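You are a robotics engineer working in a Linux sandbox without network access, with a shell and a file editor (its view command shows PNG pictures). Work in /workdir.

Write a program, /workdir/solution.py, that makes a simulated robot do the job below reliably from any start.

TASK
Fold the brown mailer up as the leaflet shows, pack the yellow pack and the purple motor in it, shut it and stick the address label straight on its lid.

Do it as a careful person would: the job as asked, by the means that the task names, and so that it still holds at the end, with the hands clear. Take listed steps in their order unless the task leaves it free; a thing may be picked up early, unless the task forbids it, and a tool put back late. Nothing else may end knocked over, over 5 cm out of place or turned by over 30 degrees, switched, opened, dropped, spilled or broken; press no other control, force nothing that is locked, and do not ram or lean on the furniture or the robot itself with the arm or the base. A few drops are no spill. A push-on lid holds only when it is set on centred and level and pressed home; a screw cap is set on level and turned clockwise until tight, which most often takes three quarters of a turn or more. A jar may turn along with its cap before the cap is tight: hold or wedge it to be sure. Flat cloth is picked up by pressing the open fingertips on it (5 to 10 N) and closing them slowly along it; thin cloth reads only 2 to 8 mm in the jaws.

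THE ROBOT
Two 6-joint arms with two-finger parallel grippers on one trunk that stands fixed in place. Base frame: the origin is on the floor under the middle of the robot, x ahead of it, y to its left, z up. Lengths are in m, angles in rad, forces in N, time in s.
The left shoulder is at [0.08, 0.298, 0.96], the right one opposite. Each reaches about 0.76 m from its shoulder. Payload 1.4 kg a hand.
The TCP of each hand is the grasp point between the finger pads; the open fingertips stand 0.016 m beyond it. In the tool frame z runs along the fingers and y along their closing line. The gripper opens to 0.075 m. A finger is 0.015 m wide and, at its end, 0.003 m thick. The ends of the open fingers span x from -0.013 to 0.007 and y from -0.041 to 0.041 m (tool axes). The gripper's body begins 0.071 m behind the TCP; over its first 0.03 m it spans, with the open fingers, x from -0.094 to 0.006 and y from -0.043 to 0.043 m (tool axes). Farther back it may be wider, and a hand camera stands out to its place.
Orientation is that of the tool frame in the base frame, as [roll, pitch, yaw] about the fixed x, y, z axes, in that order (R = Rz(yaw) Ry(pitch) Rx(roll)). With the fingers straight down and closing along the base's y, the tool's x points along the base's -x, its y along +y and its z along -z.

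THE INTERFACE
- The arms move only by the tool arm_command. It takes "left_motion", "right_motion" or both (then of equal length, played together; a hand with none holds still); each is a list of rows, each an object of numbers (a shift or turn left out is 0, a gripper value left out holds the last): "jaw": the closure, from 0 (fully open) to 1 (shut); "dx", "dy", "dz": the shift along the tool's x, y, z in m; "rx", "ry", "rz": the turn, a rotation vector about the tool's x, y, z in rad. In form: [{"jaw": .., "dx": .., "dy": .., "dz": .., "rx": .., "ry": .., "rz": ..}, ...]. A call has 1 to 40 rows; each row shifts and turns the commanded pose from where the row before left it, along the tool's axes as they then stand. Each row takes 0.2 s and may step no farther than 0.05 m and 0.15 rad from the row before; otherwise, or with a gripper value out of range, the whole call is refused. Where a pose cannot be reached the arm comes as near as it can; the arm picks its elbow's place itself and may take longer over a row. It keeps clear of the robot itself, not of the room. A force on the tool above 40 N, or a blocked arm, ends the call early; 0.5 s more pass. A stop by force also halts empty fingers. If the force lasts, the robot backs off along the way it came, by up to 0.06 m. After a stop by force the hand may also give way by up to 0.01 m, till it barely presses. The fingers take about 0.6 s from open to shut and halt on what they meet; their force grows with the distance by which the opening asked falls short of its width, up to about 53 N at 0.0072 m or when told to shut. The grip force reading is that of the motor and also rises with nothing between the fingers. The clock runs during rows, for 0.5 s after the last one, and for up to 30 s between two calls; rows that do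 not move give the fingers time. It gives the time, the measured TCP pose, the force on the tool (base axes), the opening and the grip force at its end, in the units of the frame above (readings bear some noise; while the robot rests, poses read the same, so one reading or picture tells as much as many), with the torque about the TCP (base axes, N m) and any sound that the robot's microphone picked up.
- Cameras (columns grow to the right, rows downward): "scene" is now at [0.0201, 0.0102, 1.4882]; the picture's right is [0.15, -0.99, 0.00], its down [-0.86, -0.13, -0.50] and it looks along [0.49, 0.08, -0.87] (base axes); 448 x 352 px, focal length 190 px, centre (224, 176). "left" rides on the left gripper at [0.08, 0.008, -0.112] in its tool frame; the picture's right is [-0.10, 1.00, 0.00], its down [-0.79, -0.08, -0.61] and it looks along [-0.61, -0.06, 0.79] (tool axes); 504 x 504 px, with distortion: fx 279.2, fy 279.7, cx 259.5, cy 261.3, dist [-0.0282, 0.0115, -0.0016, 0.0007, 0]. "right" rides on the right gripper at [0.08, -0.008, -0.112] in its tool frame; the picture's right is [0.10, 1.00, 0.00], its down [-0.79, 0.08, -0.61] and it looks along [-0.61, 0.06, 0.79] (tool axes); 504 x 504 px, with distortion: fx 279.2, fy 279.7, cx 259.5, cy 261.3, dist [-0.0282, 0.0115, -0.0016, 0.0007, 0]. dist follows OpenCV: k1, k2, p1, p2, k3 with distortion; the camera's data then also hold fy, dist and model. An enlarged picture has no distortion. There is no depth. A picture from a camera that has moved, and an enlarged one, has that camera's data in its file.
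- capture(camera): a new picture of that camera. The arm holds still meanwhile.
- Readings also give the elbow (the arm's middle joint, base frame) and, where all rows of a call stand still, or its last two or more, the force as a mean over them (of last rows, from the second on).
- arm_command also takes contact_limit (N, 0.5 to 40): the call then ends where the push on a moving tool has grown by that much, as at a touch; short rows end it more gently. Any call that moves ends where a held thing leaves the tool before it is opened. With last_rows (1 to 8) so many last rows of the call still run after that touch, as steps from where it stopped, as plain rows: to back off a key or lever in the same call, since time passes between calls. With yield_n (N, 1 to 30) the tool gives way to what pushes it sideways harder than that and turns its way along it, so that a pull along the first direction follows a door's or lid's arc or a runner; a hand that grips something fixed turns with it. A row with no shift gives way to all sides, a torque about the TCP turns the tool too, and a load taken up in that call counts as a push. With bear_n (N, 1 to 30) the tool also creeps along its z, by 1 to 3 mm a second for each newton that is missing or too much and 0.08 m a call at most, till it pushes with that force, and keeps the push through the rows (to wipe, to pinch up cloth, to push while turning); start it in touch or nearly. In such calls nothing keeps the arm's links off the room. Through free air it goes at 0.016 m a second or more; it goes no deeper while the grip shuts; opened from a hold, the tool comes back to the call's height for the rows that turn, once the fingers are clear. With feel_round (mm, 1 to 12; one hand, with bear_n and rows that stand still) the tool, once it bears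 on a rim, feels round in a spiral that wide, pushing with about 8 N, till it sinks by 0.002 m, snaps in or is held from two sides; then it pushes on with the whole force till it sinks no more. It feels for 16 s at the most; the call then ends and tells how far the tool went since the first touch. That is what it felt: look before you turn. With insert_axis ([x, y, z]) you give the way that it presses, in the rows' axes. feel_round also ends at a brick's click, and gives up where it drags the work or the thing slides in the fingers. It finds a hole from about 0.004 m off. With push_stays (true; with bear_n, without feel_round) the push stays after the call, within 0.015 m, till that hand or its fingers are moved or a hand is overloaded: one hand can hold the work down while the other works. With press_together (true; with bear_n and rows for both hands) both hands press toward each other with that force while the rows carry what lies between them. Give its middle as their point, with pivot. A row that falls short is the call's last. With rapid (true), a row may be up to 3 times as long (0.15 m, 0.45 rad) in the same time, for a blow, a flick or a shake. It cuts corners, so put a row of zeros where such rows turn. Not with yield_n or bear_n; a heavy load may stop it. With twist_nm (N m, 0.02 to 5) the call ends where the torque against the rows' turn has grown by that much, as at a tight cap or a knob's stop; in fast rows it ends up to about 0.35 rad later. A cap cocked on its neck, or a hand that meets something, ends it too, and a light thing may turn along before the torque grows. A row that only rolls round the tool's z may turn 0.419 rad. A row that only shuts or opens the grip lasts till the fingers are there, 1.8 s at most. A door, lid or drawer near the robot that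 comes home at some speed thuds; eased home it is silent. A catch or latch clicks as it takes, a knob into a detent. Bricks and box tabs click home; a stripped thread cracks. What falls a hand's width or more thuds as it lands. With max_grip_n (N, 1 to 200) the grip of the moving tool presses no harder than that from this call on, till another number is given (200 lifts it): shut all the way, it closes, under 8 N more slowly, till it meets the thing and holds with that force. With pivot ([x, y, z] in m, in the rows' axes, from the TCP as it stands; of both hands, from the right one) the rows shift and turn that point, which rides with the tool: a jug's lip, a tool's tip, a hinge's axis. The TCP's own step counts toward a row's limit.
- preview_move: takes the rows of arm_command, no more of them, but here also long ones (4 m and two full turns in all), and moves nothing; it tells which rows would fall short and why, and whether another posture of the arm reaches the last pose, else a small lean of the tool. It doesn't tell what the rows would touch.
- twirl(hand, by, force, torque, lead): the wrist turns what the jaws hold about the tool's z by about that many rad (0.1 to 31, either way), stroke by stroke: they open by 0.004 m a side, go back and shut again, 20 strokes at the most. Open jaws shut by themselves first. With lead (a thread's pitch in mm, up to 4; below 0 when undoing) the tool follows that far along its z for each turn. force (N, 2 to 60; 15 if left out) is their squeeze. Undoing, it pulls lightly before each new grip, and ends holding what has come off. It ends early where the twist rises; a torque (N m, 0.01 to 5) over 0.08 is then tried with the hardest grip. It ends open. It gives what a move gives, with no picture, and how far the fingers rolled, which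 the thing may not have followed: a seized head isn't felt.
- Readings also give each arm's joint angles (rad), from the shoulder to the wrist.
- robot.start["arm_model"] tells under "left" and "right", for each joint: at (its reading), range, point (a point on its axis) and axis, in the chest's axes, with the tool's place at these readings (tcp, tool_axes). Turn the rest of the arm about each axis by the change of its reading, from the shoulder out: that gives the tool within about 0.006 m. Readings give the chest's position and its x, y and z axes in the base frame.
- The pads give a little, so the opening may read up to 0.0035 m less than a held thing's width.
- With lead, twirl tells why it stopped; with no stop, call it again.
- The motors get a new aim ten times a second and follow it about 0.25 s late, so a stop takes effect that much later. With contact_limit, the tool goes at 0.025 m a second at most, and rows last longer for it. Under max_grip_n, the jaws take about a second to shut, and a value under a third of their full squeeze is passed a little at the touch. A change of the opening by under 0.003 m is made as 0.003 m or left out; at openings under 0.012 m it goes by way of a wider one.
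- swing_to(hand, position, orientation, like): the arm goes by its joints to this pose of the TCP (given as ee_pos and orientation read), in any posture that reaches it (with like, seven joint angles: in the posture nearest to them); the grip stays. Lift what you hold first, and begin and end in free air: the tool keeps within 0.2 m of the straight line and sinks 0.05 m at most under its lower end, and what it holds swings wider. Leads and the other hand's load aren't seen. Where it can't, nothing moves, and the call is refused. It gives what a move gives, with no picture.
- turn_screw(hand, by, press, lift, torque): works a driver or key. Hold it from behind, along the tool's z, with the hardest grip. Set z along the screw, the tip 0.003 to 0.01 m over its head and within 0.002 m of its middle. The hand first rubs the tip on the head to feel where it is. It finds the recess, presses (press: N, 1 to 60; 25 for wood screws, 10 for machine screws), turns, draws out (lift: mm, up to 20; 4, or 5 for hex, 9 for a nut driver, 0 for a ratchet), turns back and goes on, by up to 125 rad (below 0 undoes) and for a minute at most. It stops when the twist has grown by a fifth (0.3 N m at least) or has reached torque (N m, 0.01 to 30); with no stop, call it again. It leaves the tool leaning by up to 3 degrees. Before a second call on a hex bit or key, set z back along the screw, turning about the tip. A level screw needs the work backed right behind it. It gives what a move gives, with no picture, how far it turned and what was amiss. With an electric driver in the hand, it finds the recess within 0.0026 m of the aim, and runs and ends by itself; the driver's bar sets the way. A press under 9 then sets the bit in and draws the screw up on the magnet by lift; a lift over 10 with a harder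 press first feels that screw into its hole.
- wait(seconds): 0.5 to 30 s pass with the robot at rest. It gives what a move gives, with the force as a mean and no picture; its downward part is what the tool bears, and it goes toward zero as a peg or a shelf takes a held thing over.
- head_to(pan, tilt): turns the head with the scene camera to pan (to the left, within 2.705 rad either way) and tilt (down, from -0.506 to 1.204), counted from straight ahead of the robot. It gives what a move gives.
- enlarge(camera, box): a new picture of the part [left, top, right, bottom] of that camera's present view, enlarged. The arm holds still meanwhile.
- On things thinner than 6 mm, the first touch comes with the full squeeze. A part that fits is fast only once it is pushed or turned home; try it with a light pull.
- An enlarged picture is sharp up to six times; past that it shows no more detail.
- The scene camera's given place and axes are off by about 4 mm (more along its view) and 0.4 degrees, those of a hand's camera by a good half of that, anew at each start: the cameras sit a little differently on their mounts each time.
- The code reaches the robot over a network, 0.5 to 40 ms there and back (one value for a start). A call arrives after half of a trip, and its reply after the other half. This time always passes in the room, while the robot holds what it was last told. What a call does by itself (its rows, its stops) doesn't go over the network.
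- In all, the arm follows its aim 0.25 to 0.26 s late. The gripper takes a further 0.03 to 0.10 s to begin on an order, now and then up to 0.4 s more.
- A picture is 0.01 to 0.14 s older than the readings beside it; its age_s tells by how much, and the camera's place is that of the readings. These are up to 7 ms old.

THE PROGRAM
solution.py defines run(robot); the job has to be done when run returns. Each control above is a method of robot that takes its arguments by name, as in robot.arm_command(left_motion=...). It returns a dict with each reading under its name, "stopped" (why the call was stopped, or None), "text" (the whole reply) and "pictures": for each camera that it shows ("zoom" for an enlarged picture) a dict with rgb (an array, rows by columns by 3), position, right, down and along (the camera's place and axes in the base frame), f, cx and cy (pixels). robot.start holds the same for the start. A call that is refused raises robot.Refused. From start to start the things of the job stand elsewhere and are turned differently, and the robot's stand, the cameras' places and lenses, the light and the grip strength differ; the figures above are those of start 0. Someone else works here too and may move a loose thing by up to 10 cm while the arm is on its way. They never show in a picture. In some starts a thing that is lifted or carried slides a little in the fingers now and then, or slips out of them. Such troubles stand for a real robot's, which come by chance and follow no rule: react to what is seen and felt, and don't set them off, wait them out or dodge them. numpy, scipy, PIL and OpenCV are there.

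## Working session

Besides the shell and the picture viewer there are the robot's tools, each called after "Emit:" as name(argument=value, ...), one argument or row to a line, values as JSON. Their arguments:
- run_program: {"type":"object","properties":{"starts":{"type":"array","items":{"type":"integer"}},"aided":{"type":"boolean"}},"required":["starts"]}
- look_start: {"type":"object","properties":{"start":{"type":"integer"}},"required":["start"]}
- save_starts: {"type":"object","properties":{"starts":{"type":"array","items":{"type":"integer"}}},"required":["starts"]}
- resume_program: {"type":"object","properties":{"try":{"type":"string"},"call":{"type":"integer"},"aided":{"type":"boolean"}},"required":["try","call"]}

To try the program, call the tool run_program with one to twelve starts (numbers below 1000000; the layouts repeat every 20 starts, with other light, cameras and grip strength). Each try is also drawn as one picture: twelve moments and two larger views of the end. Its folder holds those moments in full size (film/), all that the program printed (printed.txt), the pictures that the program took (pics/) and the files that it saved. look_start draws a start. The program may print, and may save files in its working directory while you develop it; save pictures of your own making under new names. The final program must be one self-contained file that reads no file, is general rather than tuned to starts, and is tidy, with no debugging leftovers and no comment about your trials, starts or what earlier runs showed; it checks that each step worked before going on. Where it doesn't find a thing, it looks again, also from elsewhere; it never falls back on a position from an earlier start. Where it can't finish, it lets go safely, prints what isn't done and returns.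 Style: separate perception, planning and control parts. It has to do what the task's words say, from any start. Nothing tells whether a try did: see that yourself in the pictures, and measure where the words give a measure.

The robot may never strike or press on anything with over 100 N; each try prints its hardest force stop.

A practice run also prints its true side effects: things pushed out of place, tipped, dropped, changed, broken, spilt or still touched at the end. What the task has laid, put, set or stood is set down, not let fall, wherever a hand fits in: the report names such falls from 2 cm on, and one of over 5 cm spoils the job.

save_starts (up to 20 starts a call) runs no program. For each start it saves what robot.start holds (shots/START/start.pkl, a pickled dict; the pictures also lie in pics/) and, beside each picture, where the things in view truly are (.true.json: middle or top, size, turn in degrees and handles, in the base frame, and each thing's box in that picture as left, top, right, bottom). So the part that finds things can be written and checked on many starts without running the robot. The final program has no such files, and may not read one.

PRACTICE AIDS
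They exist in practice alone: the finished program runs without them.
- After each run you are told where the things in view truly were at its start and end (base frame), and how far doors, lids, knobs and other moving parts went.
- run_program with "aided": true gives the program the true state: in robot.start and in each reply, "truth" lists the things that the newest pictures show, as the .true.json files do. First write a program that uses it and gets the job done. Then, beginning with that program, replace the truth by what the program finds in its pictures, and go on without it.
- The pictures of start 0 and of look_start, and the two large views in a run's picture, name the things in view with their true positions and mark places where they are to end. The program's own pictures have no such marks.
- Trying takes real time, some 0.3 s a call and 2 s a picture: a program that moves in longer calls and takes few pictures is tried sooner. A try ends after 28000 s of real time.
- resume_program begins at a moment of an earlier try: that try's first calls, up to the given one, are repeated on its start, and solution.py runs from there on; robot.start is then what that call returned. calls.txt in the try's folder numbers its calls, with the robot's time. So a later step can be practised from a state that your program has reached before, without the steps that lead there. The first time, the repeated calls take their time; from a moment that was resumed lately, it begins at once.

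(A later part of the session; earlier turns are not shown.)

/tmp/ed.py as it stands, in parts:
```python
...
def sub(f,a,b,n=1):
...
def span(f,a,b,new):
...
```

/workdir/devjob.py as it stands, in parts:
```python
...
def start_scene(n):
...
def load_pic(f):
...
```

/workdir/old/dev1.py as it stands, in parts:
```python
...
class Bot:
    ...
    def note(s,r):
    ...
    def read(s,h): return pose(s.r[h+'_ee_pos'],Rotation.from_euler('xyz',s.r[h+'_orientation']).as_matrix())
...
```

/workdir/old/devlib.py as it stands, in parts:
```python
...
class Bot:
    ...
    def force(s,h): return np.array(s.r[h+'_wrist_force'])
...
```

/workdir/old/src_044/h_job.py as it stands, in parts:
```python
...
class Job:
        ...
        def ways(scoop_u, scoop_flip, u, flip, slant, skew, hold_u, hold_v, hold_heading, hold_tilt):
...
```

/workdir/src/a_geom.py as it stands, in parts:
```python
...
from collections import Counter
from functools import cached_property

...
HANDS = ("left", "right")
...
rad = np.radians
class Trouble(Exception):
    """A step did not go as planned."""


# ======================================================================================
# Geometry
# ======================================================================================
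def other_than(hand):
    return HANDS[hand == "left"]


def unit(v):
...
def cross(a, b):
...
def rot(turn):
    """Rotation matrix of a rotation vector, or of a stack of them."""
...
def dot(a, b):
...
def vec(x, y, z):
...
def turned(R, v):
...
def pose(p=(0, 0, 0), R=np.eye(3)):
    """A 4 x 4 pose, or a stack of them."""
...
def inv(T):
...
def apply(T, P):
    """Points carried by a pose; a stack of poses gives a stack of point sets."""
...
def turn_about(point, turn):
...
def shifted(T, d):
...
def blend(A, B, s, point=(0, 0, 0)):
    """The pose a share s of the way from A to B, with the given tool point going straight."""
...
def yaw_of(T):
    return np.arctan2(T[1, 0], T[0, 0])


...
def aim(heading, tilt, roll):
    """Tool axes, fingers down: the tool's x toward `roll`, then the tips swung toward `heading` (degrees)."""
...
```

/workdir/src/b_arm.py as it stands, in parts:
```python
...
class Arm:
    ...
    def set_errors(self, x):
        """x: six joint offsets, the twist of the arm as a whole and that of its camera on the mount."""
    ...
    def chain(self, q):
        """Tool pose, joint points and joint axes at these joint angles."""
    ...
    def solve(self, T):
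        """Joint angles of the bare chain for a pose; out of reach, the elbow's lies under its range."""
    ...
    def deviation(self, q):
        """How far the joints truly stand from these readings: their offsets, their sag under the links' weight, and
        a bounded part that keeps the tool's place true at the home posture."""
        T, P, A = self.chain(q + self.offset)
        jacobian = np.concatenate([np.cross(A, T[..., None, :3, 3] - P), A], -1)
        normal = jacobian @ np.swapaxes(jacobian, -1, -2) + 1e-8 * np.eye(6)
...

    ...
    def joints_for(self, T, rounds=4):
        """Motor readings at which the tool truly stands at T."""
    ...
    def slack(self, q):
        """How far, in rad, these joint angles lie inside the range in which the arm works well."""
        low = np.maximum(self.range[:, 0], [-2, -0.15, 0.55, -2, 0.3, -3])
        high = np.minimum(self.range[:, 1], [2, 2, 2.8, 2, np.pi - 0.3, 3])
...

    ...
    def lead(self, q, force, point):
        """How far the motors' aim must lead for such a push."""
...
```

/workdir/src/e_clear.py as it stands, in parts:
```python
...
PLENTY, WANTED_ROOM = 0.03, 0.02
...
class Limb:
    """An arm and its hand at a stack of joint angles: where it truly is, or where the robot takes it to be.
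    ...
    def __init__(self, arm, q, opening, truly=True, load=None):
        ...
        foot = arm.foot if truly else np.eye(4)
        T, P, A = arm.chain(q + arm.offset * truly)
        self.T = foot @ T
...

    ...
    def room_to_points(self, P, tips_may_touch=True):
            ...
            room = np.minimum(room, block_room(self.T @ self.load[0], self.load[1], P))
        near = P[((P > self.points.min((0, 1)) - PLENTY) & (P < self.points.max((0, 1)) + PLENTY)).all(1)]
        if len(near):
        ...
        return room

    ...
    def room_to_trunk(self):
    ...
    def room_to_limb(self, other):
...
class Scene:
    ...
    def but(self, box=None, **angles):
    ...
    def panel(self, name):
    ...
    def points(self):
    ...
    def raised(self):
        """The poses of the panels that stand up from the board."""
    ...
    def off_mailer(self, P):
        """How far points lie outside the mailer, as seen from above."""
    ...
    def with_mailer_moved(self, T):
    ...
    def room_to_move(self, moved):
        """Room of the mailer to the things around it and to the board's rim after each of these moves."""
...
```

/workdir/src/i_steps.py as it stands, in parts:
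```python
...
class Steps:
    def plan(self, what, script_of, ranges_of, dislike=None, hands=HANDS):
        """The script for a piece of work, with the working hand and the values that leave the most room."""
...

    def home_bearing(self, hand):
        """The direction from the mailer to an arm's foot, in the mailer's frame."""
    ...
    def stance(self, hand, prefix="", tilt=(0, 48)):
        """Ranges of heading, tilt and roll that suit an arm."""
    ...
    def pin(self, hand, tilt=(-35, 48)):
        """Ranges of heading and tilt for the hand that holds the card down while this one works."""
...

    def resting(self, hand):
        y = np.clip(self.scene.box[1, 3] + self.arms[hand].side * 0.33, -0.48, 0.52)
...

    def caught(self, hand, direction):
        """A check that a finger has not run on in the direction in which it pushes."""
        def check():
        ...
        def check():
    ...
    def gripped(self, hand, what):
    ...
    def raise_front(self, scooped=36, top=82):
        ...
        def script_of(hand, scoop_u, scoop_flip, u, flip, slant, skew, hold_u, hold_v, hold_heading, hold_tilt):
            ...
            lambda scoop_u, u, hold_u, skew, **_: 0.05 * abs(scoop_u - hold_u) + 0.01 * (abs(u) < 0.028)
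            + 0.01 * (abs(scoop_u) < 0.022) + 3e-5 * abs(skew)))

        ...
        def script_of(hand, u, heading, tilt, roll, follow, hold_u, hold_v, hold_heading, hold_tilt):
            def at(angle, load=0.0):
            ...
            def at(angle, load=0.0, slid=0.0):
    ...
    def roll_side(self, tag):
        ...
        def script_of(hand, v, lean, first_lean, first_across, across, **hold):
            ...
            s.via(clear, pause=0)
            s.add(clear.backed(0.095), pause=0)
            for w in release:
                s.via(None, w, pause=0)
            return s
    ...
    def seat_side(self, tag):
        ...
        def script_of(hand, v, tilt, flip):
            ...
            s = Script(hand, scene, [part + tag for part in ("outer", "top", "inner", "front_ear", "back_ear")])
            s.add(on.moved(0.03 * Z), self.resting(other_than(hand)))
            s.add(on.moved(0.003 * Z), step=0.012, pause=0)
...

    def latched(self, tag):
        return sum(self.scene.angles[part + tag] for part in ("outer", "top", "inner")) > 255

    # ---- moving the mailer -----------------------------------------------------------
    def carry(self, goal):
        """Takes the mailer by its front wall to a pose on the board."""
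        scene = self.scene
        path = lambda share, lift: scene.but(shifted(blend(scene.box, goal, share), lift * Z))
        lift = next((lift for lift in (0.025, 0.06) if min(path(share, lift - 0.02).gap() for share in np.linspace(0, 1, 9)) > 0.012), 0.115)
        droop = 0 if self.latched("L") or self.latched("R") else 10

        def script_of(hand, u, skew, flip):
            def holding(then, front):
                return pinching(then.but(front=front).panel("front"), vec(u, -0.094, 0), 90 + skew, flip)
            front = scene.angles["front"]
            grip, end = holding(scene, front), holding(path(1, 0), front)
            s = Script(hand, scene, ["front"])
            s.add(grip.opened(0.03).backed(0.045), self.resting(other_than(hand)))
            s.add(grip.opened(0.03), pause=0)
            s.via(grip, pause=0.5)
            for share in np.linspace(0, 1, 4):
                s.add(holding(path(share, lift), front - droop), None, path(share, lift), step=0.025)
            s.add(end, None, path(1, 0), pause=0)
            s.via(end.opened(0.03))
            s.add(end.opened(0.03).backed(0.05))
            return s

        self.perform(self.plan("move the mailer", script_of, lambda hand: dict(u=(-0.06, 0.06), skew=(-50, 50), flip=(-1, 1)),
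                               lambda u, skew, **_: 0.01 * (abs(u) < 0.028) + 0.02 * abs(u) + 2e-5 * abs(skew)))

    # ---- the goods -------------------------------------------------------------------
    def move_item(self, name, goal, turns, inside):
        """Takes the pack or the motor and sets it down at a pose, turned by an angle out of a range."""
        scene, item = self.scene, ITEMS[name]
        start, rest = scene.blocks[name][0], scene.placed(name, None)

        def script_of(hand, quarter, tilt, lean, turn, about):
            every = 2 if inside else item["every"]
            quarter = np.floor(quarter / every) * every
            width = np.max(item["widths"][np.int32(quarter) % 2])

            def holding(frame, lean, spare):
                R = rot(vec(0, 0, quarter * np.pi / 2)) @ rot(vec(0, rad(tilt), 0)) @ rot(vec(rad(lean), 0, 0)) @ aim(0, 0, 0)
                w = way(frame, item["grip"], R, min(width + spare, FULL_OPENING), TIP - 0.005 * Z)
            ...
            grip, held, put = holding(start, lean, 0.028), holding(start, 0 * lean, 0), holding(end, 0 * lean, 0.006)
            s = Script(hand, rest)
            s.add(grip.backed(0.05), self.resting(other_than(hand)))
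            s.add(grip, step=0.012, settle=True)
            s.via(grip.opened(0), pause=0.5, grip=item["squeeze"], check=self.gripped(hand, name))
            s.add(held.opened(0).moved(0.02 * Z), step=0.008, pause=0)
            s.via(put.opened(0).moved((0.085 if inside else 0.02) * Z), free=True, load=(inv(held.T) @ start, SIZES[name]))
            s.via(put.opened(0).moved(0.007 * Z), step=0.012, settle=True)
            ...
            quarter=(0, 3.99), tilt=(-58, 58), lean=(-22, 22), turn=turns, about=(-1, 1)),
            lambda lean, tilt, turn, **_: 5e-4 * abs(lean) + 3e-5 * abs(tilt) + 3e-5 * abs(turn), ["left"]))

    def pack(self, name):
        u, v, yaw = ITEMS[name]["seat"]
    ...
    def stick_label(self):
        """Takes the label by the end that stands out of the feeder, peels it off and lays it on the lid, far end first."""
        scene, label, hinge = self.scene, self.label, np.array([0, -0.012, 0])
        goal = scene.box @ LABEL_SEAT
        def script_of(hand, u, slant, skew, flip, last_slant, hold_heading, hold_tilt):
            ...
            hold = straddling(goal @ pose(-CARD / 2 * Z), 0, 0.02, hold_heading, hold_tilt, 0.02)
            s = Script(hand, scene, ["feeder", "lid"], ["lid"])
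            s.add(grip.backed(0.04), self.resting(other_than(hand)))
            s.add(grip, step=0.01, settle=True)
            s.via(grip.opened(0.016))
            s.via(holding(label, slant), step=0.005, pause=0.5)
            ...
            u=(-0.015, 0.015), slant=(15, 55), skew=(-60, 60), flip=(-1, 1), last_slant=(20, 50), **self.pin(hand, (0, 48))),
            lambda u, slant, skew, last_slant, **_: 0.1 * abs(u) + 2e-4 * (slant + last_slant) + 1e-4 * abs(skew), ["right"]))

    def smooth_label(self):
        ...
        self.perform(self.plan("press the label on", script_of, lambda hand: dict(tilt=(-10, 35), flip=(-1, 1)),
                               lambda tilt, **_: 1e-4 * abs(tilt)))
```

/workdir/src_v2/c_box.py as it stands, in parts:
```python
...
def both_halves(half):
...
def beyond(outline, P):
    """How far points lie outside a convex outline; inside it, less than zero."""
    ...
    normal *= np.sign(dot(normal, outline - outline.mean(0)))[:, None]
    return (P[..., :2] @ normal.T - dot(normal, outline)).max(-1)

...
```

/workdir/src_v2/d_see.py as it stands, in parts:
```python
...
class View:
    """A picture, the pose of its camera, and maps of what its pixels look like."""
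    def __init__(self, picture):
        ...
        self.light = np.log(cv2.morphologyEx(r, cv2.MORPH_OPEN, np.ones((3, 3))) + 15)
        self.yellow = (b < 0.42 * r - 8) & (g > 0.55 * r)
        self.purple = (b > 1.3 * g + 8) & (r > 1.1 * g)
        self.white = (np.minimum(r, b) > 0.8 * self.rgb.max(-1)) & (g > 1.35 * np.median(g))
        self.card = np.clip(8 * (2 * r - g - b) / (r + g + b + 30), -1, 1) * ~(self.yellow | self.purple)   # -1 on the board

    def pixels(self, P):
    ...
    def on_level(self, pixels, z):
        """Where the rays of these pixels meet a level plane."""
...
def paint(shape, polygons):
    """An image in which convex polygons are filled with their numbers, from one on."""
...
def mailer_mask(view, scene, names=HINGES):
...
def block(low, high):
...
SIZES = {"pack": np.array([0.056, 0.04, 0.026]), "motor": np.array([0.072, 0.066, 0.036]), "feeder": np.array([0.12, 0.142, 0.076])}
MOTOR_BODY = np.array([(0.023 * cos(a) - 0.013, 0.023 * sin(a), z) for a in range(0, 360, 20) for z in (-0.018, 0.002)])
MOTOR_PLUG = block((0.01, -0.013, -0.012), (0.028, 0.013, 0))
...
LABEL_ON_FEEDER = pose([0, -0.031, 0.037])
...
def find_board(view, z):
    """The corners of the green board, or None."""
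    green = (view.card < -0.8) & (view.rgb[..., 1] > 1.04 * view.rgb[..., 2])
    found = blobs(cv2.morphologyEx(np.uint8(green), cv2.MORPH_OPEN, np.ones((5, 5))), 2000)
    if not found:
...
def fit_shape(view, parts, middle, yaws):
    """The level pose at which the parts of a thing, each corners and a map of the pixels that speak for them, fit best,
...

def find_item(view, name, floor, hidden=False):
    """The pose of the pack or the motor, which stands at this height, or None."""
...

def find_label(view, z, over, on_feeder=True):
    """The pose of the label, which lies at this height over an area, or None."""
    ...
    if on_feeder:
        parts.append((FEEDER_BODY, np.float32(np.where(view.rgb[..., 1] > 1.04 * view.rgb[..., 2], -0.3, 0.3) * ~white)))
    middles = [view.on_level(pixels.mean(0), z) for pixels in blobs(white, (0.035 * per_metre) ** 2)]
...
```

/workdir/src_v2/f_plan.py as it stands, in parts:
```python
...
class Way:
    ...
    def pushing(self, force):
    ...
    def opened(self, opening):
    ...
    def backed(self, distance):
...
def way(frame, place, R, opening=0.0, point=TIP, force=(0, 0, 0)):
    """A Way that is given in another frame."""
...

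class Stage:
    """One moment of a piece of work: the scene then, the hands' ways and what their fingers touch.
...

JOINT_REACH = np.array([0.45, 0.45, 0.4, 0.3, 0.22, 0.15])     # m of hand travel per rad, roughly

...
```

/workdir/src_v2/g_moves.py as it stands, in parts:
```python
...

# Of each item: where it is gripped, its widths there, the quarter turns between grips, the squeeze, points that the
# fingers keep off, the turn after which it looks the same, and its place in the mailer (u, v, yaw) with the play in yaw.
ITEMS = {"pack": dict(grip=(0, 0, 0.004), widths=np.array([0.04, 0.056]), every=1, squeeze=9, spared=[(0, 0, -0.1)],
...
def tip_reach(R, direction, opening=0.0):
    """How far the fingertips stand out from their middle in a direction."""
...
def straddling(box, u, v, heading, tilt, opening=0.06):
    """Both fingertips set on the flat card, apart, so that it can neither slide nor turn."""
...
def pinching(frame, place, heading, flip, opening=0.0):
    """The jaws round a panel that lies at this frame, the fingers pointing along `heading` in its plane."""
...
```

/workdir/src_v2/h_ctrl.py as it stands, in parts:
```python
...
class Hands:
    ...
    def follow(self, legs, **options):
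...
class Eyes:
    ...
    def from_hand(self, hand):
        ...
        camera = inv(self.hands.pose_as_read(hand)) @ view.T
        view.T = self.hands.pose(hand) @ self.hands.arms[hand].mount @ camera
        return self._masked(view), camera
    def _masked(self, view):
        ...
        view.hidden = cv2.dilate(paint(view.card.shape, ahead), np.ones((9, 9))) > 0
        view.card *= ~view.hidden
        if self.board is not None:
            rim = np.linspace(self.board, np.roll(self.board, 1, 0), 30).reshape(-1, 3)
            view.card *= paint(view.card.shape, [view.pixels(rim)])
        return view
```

```bash
cd /workdir && python3 - <<'E'
from ed import *
f='src/b_arm.py'
sub(f,'[-2, -0.15, 0.55, -2, 0.3, -3]','[-2, -0.15, 0.62, -2, 0.3, -3]')
sub(f,'''        T, P, A = self.chain(q + self.offset)
        reach''','''        T, P, A = self.chain(q + self.deviation(q))
        reach''')
sub('src/c_box.py','''    return (P[..., :2] @ normal.T - dot(normal, outline)).max(-1)''','''    return np.max([P[..., 0] * x + P[..., 1] * y - level for (x, y), level in zip(normal, dot(normal, outline))], 0)''')
f='src/e_clear.py'
sub(f,'arm.chain(q + arm.offset * truly)','arm.chain(q + arm.deviation(q) if truly else q)')
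sub(f,'''self.points.min((0, 1)) - PLENTY) & (P < self.points.max((0, 1)) + PLENTY)''','''self.points.min(0).min(0) - PLENTY) & (P < self.points.max(0).max(0) + PLENTY)''')
f='src/f_plan.py'
span(f,'class Stage:','JOINT_REACH =','''@dataclass
class Stage:
    """One moment of a piece of work: the scene then, the hands' ways and what their fingers touch."""
    scene: Scene
    ways: dict
    touched: dict
    anchored: bool = False     # the ways do not go by the mailer's place
    step: float = 0.02         # length of the rows that lead here
    free: bool = False         # the hands come here by any free route ...
    load: tuple = None         # ... maybe with a block in the jaws
    pause: float = None        # seconds of rest
    settle: bool = False       # the working hand makes good what it lags
    check: object = None       # raises Trouble unless all is well
    grip: float = None         # the greatest squeeze from here on
    weighed: bool = True


class Script:
    """The stages of a piece of work for a working and a holding hand; what is not given anew stays as it is."""

    def __init__(self, hand, scene, touched=(), held=(), anchored=False):
        self.hand, self.scene, self.anchored, self.ways, self.stages = hand, scene, anchored, {}, []
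        self.touched = {hand: touched, other_than(hand): held}

    def add(self, work=None, hold=None, scene=None, **manner):
        given = {self.hand: work, other_than(self.hand): hold}
        self.ways = {**self.ways, **{hand: w for hand, w in given.items() if w}}
        self.scene = scene or self.scene
        self.stages.append(Stage(self.scene, self.ways, self.touched, self.anchored, **manner))

    def via(self, *given, **manner):
        """A stage that lies so near to others that its room need not be looked at."""
        self.add(*given, weighed=False, **manner)

    def or_else(self, **angles):
        """The last stage has to leave room at these angles, too."""
        self.stages.append(Stage(self.scene.but(**angles), self.ways, self.touched, step=None))


def leeway(arms, stages, cost, limit, moves=None):
    """For each candidate: the least room (m) that the arms have in these stages, and its cost with that of the
    tight places added. Candidates whose cost passes the limit are given up.

    With `moves`, the mailer is first taken along these displacements, and the work is done at the last one."""
    count, joints, stages = len(cost), {}, [stage for stage in stages if stage.weighed]
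    least, cost = np.full(count, PLENTY), cost.copy()

    def weigh(room, which=slice(None), weight=1):
        least[which] = np.minimum(least[which], room)
        cost[which] += weight * np.maximum(WANTED_ROOM - room, 0) ** 3 / WANTED_ROOM ** 2

    if moves:
        before, *between, after = (stages[0].scene.room_to_move(moved) for moved in moves)
        weigh(np.minimum(after, np.min(between, 0) + 0.008 - np.minimum(before, 0.004)), weight=4)
    for stage in stages:
        for hand, w in stage.ways.items():
            if w not in joints:
                arm, moved = arms[hand], moves[-1] if moves and not stage.anchored else np.eye(4)
                q = np.broadcast_to(arm.joints_for(moved @ w.T, 2), (count, 6))
                joints[w] = [q, q + arm.lead(q, turned(moved[..., :3, :3], w.force), w.point) if w.force.any() else q]
                slack = np.minimum(arm.slack(np.array(joints[w])).min(0), arm.slack(arm.solve(inv(arm.foot) @ moved @ w.T)))
                weigh(np.minimum(w.room, 0.004 + 0.08 * slack))
    cost[np.argsort(cost)[300:]] += 1
    limit = min(limit, 1.0)
    for stage in stages:
        alive = np.flatnonzero(cost <= limit)
        if not len(alive):
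            break
        limbs = {hand: [Limb(arms[hand], q[alive], w.opening, truly) for q, truly in zip(joints[w], (True, False))]
                 for hand, w in stage.ways.items()}
        for hand, (true, aimed) in limbs.items():
            room = stage.scene.room(true, stage.touched[hand], moved=moves[-1][alive] if moves else None)
            weigh(np.minimum(room, aimed.room_to_trunk()), alive)
        if len(limbs) == 2:
            weigh(np.min([a.room_to_limb(b) for a, b in zip(limbs["left"], limbs["right"])], 0), alive)
    return least, np.where(cost <= limit, cost, cost + 1)


def breed(judge, ranges, seed=0, hint=None, rounds=16, count=160, kept=16):
    """Values in these ranges of which the judge thinks best, with the room and the cost that it gives them."""
    rng = np.random.default_rng(seed)
    low, high = np.array(list(ranges.values()), float).T
    values = rng.uniform(low, high, (1200, len(low)))
    if hint:
        known = [name in hint for name in ranges]
        values[:1 if all(known) else 300, known] = [hint[name] for name in ranges if name in hint]
    best = np.zeros((0, len(low) + 2))
    for turn in range(rounds):
        least, cost = judge(dict(zip(ranges, values.T)), best[-1, -1] if turn else np.inf)
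        best = np.vstack([best, np.c_[values, least, cost]])
        best = best[np.argsort(best[:, -1])[:kept]]
        a, b, c = best[rng.integers(kept, size=(3, count)), :-2]
        step = rng.normal(size=a.shape) * (high - low) * 10 ** rng.uniform(-1.7, -0.5, (count, 1))
        values = a + (b - c) * rng.uniform(-0.4, 0.6, (count, 1)).clip(0) + step * (rng.uniform(size=a.shape) < 0.35)
        values = np.clip(values, low, high)
    return dict(zip(ranges, best[0])), best[0, -2], best[0, -1]


HANDY_PLACE = pose([0.42, 0, 0], rot(-Z * np.pi / 2))
RELOCATIONS = dict(shift_x=(-0.12, 0.12), shift_y=(-0.16, 0.16), swing=(-60, 60))
FAIR_COST = 0.014


def awkwardness(box):
    """A cost that grows as the mailer stands farther from the place where both arms reach it best."""
    return 0.02 * np.linalg.norm((box - HANDY_PLACE)[..., :2, 3], axis=-1) + 0.003 * np.abs(yaw_of(inv(HANDY_PLACE) @ box))


def relocation(box, share, shift_x, shift_y, swing):
    return pose(share * vec(shift_x, shift_y, 0)) @ turn_about(box[:3, 3], vec(0, 0, rad(share * swing)))


class Plan:
    """The best values for a hand's script, with the mailer where it is or where it had better be."""

    def __init__(self, arms, scene, script_of, hand, ranges, dislike, seed, hint, elsewhere=False):
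        def parted(values):
            return {name: values[name] for name in ranges}, {name: values.get(name, 0.0) for name in RELOCATIONS}

        def judge(values, limit):
            own, place = parted(values)
            cost = 0 * next(iter(own.values())) + (dislike(**own) if dislike else 0)
            moves = [relocation(scene.box, share, **place) for share in np.linspace(0, 1, 7)]
            return leeway(arms, script_of(hand, **own).stages, cost + awkwardness(moves[-1] @ scene.box), limit, elsewhere and moves)

        values, self.room, self.cost = breed(judge, {**ranges, **RELOCATIONS} if elsewhere else ranges, seed, hint, 26 if elsewhere else 16)
        self.hand, (self.values, place) = hand, parted(values)
        self.move = relocation(scene.box, 1, **place)


''')
sub('src/a_geom.py','from functools','from dataclasses import dataclass\nfrom functools')
sub('src/a_geom.py','np.arctan2(T[1, 0], T[0, 0])','np.arctan2(T[..., 1, 0], T[..., 0, 0])')
sub('src/a_geom.py','''    """A step did not go as planned."""
''','''    """A step did not go as planned."""


class NoRoom(Trouble):
    """The arms have no way to do a step as things stand."""


class Postponed(Trouble):
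    """Something else was done first, or has changed; the step has to be planned anew."""
''')
f='src/i_steps.py'
span(f,'    def plan(self','    def home_bearing','''    def plan(self, what, script_of, ranges_of, dislike=None, hands=HANDS, movable=True):
        """The script for a piece of work, with the working hand and the values that leave the most room.

        Where it is much easier with the mailer elsewhere, the mailer is taken there instead."""
        def best(elsewhere):
            plans = [Plan(self.arms, self.scene, script_of, hand, ranges_of(hand), dislike, self.attempt,
                          self.hints.get((what, hand, self.attempt)), elsewhere) for hand in hands]
            self.hints.update({(what, plan.hand, self.attempt): plan.values for plan in plans})
            return self.chosen(what, min(plans, key=lambda plan: plan.cost), elsewhere)

        here = best(False)
        if movable and here.room < 0.008 + 0.004 * self.attempt and self.relocations[what, self.attempt] < 1 + 2 * (here.room < 0):
            there = best(True)
            if there.cost < 0.7 * here.cost and there.room > -0.002:
                self.relocations[what, self.attempt] += 1
                self.carry(there.move)
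                raise Postponed
        if here.room < -0.002:
            raise NoRoom("no room to " + what)
        return script_of(here.hand, **here.values)

    def perform(self, script):
        self.script = script
        self.hands.travel(script.stages[0].ways, self.scene)
        self.check_unmoved()
        legs = []
        stages = [stage for stage in script.stages[1:] if stage.step]
        for stage in stages:
            if stage.free:
                self.hands.travel({hand: w for hand, w in stage.ways.items() if w is not self.hands.way[hand]}, stage.scene, stage.load)
                continue
            legs.append((stage.ways, stage.step))
            if stage.pause is not None or stage.settle or stage is stages[-1]:
                self.hands.follow(legs, **({"max_grip_n": stage.grip} if stage.grip else {}))
                legs, self.scene = [], stage.scene
                if stage.settle:
                    self.hands.settle(script.hand)
                if stage.pause:
                    self.hands.wait(stage.pause)
                self.note(stage)
                if stage.check:
                    stage.check()

''')
span(f,'    def resting(','    def caught','')
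s=open(f).read().replace(', self.resting(other_than(hand)))',')'); open(f,'w').write(s)
E
grep -n "resting\|\.sag(\|gap()" src/*.py
```

```text
src/i_steps.py:404:        lift = next((lift for lift in (0.025, 0.06) if min(path(share, lift - 0.02).gap() for share in np.linspace(0, 1, 9)) > 0.012), 0.115)
```

```bash
cd /workdir && python3 - <<'E'
from ed import *
f='src/d_see.py'
sub(f,'''        self.yellow = (b < 0.42 * r - 8) & (g > 0.55 * r)
        self.purple = (b > 1.3 * g + 8) & (r > 1.1 * g)
''','''        total = r + g + b + 30
        self.yellow = (1.5 * g - b - 0.5 * r > 0.11 * total) & (r > g)
        self.purple = (0.8 * r + 0.2 * b - g > 0.022 * total) & (b - g > 0.05 * total)
''')
sub(f,'''/ (r + g + b + 30), -1, 1) * ~(self.yellow | self.purple)   # -1 on the board
''','''/ total, -1, 1) * ~(self.yellow | self.purple)      # -1 on the board
        self.green = (self.card < -0.8) & (g > 1.04 * b)
''')
sub(f,'''    green = (view.card < -0.8) & (view.rgb[..., 1] > 1.04 * view.rgb[..., 2])
''','')
sub(f,'np.uint8(green)','np.uint8(view.green)')
span(f,'def find_item','def find_label','''def find_item(view, name, scene):
    """The pose of the pack or the motor on the board or in the mailer, or None."""
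    per_metre = view.focal[0] / (view.T[2, 3] - scene.floor)
    colour = (view.yellow if name == "pack" else view.purple) & view.bench & ~view.hidden
    pixels = np.argwhere(colour)[:, ::-1]
    _, _, _, densest = cv2.minMaxLoc(cv2.blur(np.float32(colour), (int(0.04 * per_metre),) * 2))
    places = view.on_level(np.vstack([densest, pixels]), scene.floor)
    pixels = pixels[np.linalg.norm(places[1:] - places[0], axis=1) < 0.06]
    if len(pixels) < ((0.02 if name == "pack" else 0.009) * per_metre) ** 2:
        return None
    corners = block(-SIZES[name] / 2, SIZES[name] / 2) if name == "pack" else MOTOR_BODY
    middle = view.on_level((pixels.min(0) + pixels.max(0)) / 2, scene.floor + (SIZES[name][2] - CARD) / 2 + corners[:, 2].mean())
    middle = middle + CARD * Z * (scene.off_mailer(middle[None])[0] < 0)
    before = [part for part, T in scene.raised.items() if apply(inv(T), middle)[2] * apply(inv(T), view.T[:3, 3])[2] < 0]
    against = np.float32(np.abs(view.card) > 0.7) * ~mailer_mask(view, scene, before)
    body = paint(colour.shape, [pixels]) > 0
    parts = [(corners, np.where(body, 1, -against))]
    if name == "motor":
        parts.append((MOTOR_PLUG, np.where(view.white & ~body, 1, -against)))
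    T, fit = fit_shape(view, parts, middle, range(0, 360, 10))
    return T if fit > 0.3 else None


''')
sub(f,'np.where(view.rgb[..., 1] > 1.04 * view.rgb[..., 2], -0.3, 0.3)','np.where(view.green, -0.3, 0.3)')
f='src/h_ctrl.py'
sub(f,'''        view.card *= ~view.hidden
        if self.board is not None:
            rim = np.linspace(self.board, np.roll(self.board, 1, 0), 30).reshape(-1, 3)
            view.card *= paint(view.card.shape, [view.pixels(rim)])
''','''        view.card *= ~view.hidden
        if self.board is not None:
            rim = np.linspace(self.board, np.roll(self.board, 1, 0), 30).reshape(-1, 3)
            view.card *= paint(view.card.shape, [view.pixels(rim)])
            view.bench = paint(view.card.shape, [view.pixels(rim + 0.1 * np.sign(rim - rim.mean(0)) * (0.4, 1, 0) + 0.02 * Z)]) > 0
''')
sub(f,'self.hands.arms[hand].mount @ camera','self.hands.arms[hand].mount @ camera')
f='src/i_steps.py'
span(f,'    def latched(','    # ---- the goods','''    # ---- moving the mailer -----------------------------------------------------------
    def turn_blank(self):
        """Pins the flat blank at one point and pushes it round that point by an edge, toward a handier pose."""
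        scene = self.scene

        def turning(pivot_u, pivot_v, swing, **_):
            return turn_about(apply(scene.box, vec(pivot_u, pivot_v, 0)), vec(0, 0, rad(swing)))

        def script_of(hand, edge, pivot_u, pivot_v, swing, heading, tilt, roll, follow, hold_heading, hold_tilt):
            def at(share, away=0.0):
                R = aim(heading - share * follow * swing, tilt, roll - share * follow * swing)
                place = point + out * (tip_reach(R, out) + away)[..., None] + vec(0, 0, tip_reach(R, Z) - CARD / 2)
                return way(turning(pivot_u, pivot_v, share * swing) @ scene.box, place, R, force=-3 * Z)
            point, out = np.moveaxis(PUSHED_EDGES[np.int32(edge)], -2, 0)
            pivot, hold = vec(pivot_u, pivot_v, 0), straddling(scene.box, pivot_u, pivot_v, hold_heading, hold_tilt, 0)
            before, *after = (scene.room_to_move(turning(pivot_u, pivot_v, share * swing).reshape(-1, 4, 4)) for share in np.linspace(0, 1, 12))
            hold.room = np.min([-np.min([beyond(part, pivot) for part in BLANK_BARS], 0), 0.25 * np.sign(swing) * np.cross(out, point - pivot)[..., 2] - 0.018,
                                np.squeeze(np.min(after, 0) + 0.008 - np.minimum(before, 0.004))], 0)
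            s = Script(hand, scene)
            s.via(at(0, 0.008).moved(0.03 * Z), hold.moved(0.03 * Z))
            s.add(at(0, 0.008).moved(0.002 * Z), hold, step=0.012, pause=0)
            s.via(at(0, 0.008), hold.pushing(-8 * Z), pause=0)
            for share in np.linspace(0, 1, 7):
                s.add(at(share), step=0.012)
            s.via(at(1, 0.008).moved(0.002 * Z), hold, pause=0)
            s.via(at(1, 0.008).moved(0.04 * Z), hold.moved(0.04 * Z), scene.but(turning(pivot_u, pivot_v, swing) @ scene.box))
            return s

        self.perform(self.plan("turn the blank", script_of, lambda hand: dict(
            edge=(0, len(PUSHED_EDGES) - 0.01), pivot_u=(-0.2, 0.2), pivot_v=(-0.1, 0.26), swing=(-80, 80), follow=(0, 1),
            **self.stance(hand, tilt=(0, 35)), **self.pin(hand)), lambda **values: 8 * awkwardness(turning(**values) @ scene.box), movable=False))

    def carry(self, move):
        """Slides the mailer by its front wall as far along a displacement as one grip allows."""
        scene, goal = self.scene, move @ self.scene.box

        def script_of(hand, u, skew, flip):
            def holding(share, lift=0.0):
                then = scene.with_mailer_moved(shifted(blend(scene.box, goal, part * share), lift * Z) @ inv(scene.box))
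                return pinching(then.panel("front"), vec(u, -0.094, 0), 90 + skew, flip), None, then
            grip, end = holding(0)[0], holding(1)[0]
            s = Script(hand, scene, ["front"])
            s.add(grip.opened(0.026).backed(0.045))
            s.add(grip.opened(0.026), pause=0)
            s.via(grip, pause=0.5, check=self.gripped(hand, "front wall"))
            for share in np.linspace(0, 1, 4):
                s.add(*holding(share, 0.006))
            s.via(*holding(1), pause=0)
            s.add(end.opened(0.026))
            s.add(end.opened(0.026).backed(0.05))
            return s

        for part in (1, 0.6, 0.3):
            with suppress(NoRoom):
                return self.perform(self.plan("move the mailer", script_of, lambda hand: dict(u=(-0.06, 0.06), skew=(-50, 50), flip=(-1, 1)),
                                              lambda u, skew, **_: 0.01 * (abs(u) < 0.028) + 0.02 * abs(u) + 2e-5 * abs(skew), movable=False))
        raise NoRoom("no room to move the mailer")

''')
sub('src/a_geom.py','from dataclasses','from contextlib import suppress\nfrom dataclasses')
sub('src/g_moves.py','''
# Of each item''','''BLANK_BARS = both_halves([(0.218, -0.046), (0.218, 0.046)]), both_halves([(0.066, -0.1165), (0.066, 0.27)])
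PUSHED_EDGES = np.array([[(side * u, v, 0), (side * out_u, out_v, 0)] for side in (-1, 1) for u, v, out_u, out_v in (
    (0.07, -0.1165, 0, -1), (0.1272, -0.085, 1, 0), (0.195, -0.047, 0, -1), (0.195, 0.047, 0, 1), (0.128, 0.176, 1, 0), (0.067, 0.245, 1, 0))])

# Of each item''')
sub(f,'''            + 0.01 * (abs(scoop_u) < 0.022) + 3e-5 * abs(skew)))''','''            + 0.01 * (abs(scoop_u) < 0.022) + 3e-5 * abs(skew), movable=False))''')
sub(f,'''            s.add(clear.backed(0.095), pause=0)
            for w in release:
                s.via(None, w, pause=0)''','''            s.add(clear.backed(0.095), pause=0)
            for w in release:
                s.via(None, w)''')
sub(f,'''            s = Script(hand, rest)
            s.add(grip.backed(0.05))
''','''            s = Script(hand, rest, anchored=True)
            s.add(grip.backed(0.06))
            s.via(grip.backed(0.05), pause=0, check=lambda: self.confirm(hand, name))
''')
sub(f,'''            s.via(put.opened(0).moved((0.085''','''            s.anchored = not inside
            s.via(put.opened(0).moved((0.085''')
sub(f,'''["left"]))

    def pack''','''["left"], False))

    def pack''')
sub(f,'''            s = Script(hand, scene, ["feeder", "lid"], ["lid"])
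            s.add(grip.backed(0.04))
''','''            s = Script(hand, scene, ["feeder", "lid"], ["lid"])
            s.add(grip.backed(0.05))
            s.via(grip.backed(0.04), pause=0, check=lambda: self.confirm(hand, "feeder"))
''')
sub(f,'''1e-4 * abs(skew), ["right"]))''','''1e-4 * abs(skew), ["right"], False))''')
sub(f,'''lambda tilt, **_: 1e-4 * abs(tilt)))''','''lambda tilt, **_: 1e-4 * abs(tilt), movable=False))''')
sub(f,'''scene, label, hinge = self.scene, self.label, np''','''scene, label, hinge = self.scene, self.scene.blocks["feeder"][0] @ LABEL_ON_FEEDER, np''')
E
cat > /tmp/g.py <<'E'
from vt import *
np.set_printoptions(precision=1)
for d in sorted(glob.glob('runs/072_*'),key=lambda d:int(d.split('start')[1])):
    n=int(d.split('start')[1]); j=pickle.load(open(d+'/job.pkl','rb')); S=start_scene(n); W=S.box@inv(j.scene.box); o=[]
    for a in j.arms.values(): a.set_errors(a.errors*0)
    p,r,t,a=load_pic(d+'/p_003.pkl'); j.hands.reading=r; j.hands.way={}; v=View(p); v.T=v.T@j.eyes.mount; j.eyes._masked(v)
    for k in ('pack','motor'):
        T=find_item(v,k,j.scene); o+=[None] if T is None else [((W@T)-S.blocks[k][0])[:2,3]*1e3,round((deg(yaw_of(W@T@inv(S.blocks[k][0])))+90)%(180 if k=='pack' else 360)-90)]
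    T=find_label(v,j.scene.floor+.0735,j.scene.board); print(n,*o,T is not None and ((W@T@inv(LABEL_ON_FEEDER)-S.blocks['feeder'][0])[:2,3]*1e3,round(deg(yaw_of(T)))))
E
python3 /tmp/g.py
```

```text
0 [-0.3 -3.4] -1 [1.  0.7] 5 (array([0.6, 0.8]), -90)
2 [-4.1 -4.5] -7 [1.8 1.6] -7 (array([-0.9,  1.1]), -90)
4 [-4.6 -1.1] -1 [-0.5  1.6] 1 (array([3. , 2.3]), -90)
5 [ 0.9 -2.3] -2 [-0.7 -2. ] -2 (array([-3.7,  1.1]), -89)
6 [ 3.  -0.6] 5 [4.  2.3] -5 (array([-2.7,  1.8]), -90)
9 [-2.1 -1.1] 3 [-1.9  0.1] -4 (array([2.2, 3.9]), -89)
10 [-0.9 -3.1] -2 [-1.1 -0.4] -2 (array([1.2, 1.3]), -90)
12 [-1.3 -3.1] 1 [1.7 0.3] -2 (array([-0.8,  1.2]), -93)
14 [ 2.  -2.7] -1 [2.1 0.8] 2 (array([-4.1,  1. ]), -90)
16 [-1.  -3.8] 0 [ 4.1 -4. ] 3 (array([-3. ,  1.8]), -90)
17 [-3.5 -2. ] 1 [ 1.8 -1.1] 3 (array([-1.1,  0.8]), -93)
19 [ 0.7 -1.8] 3 [0.9 0. ] 3 (array([-0.6, -0.4]), -90)
```

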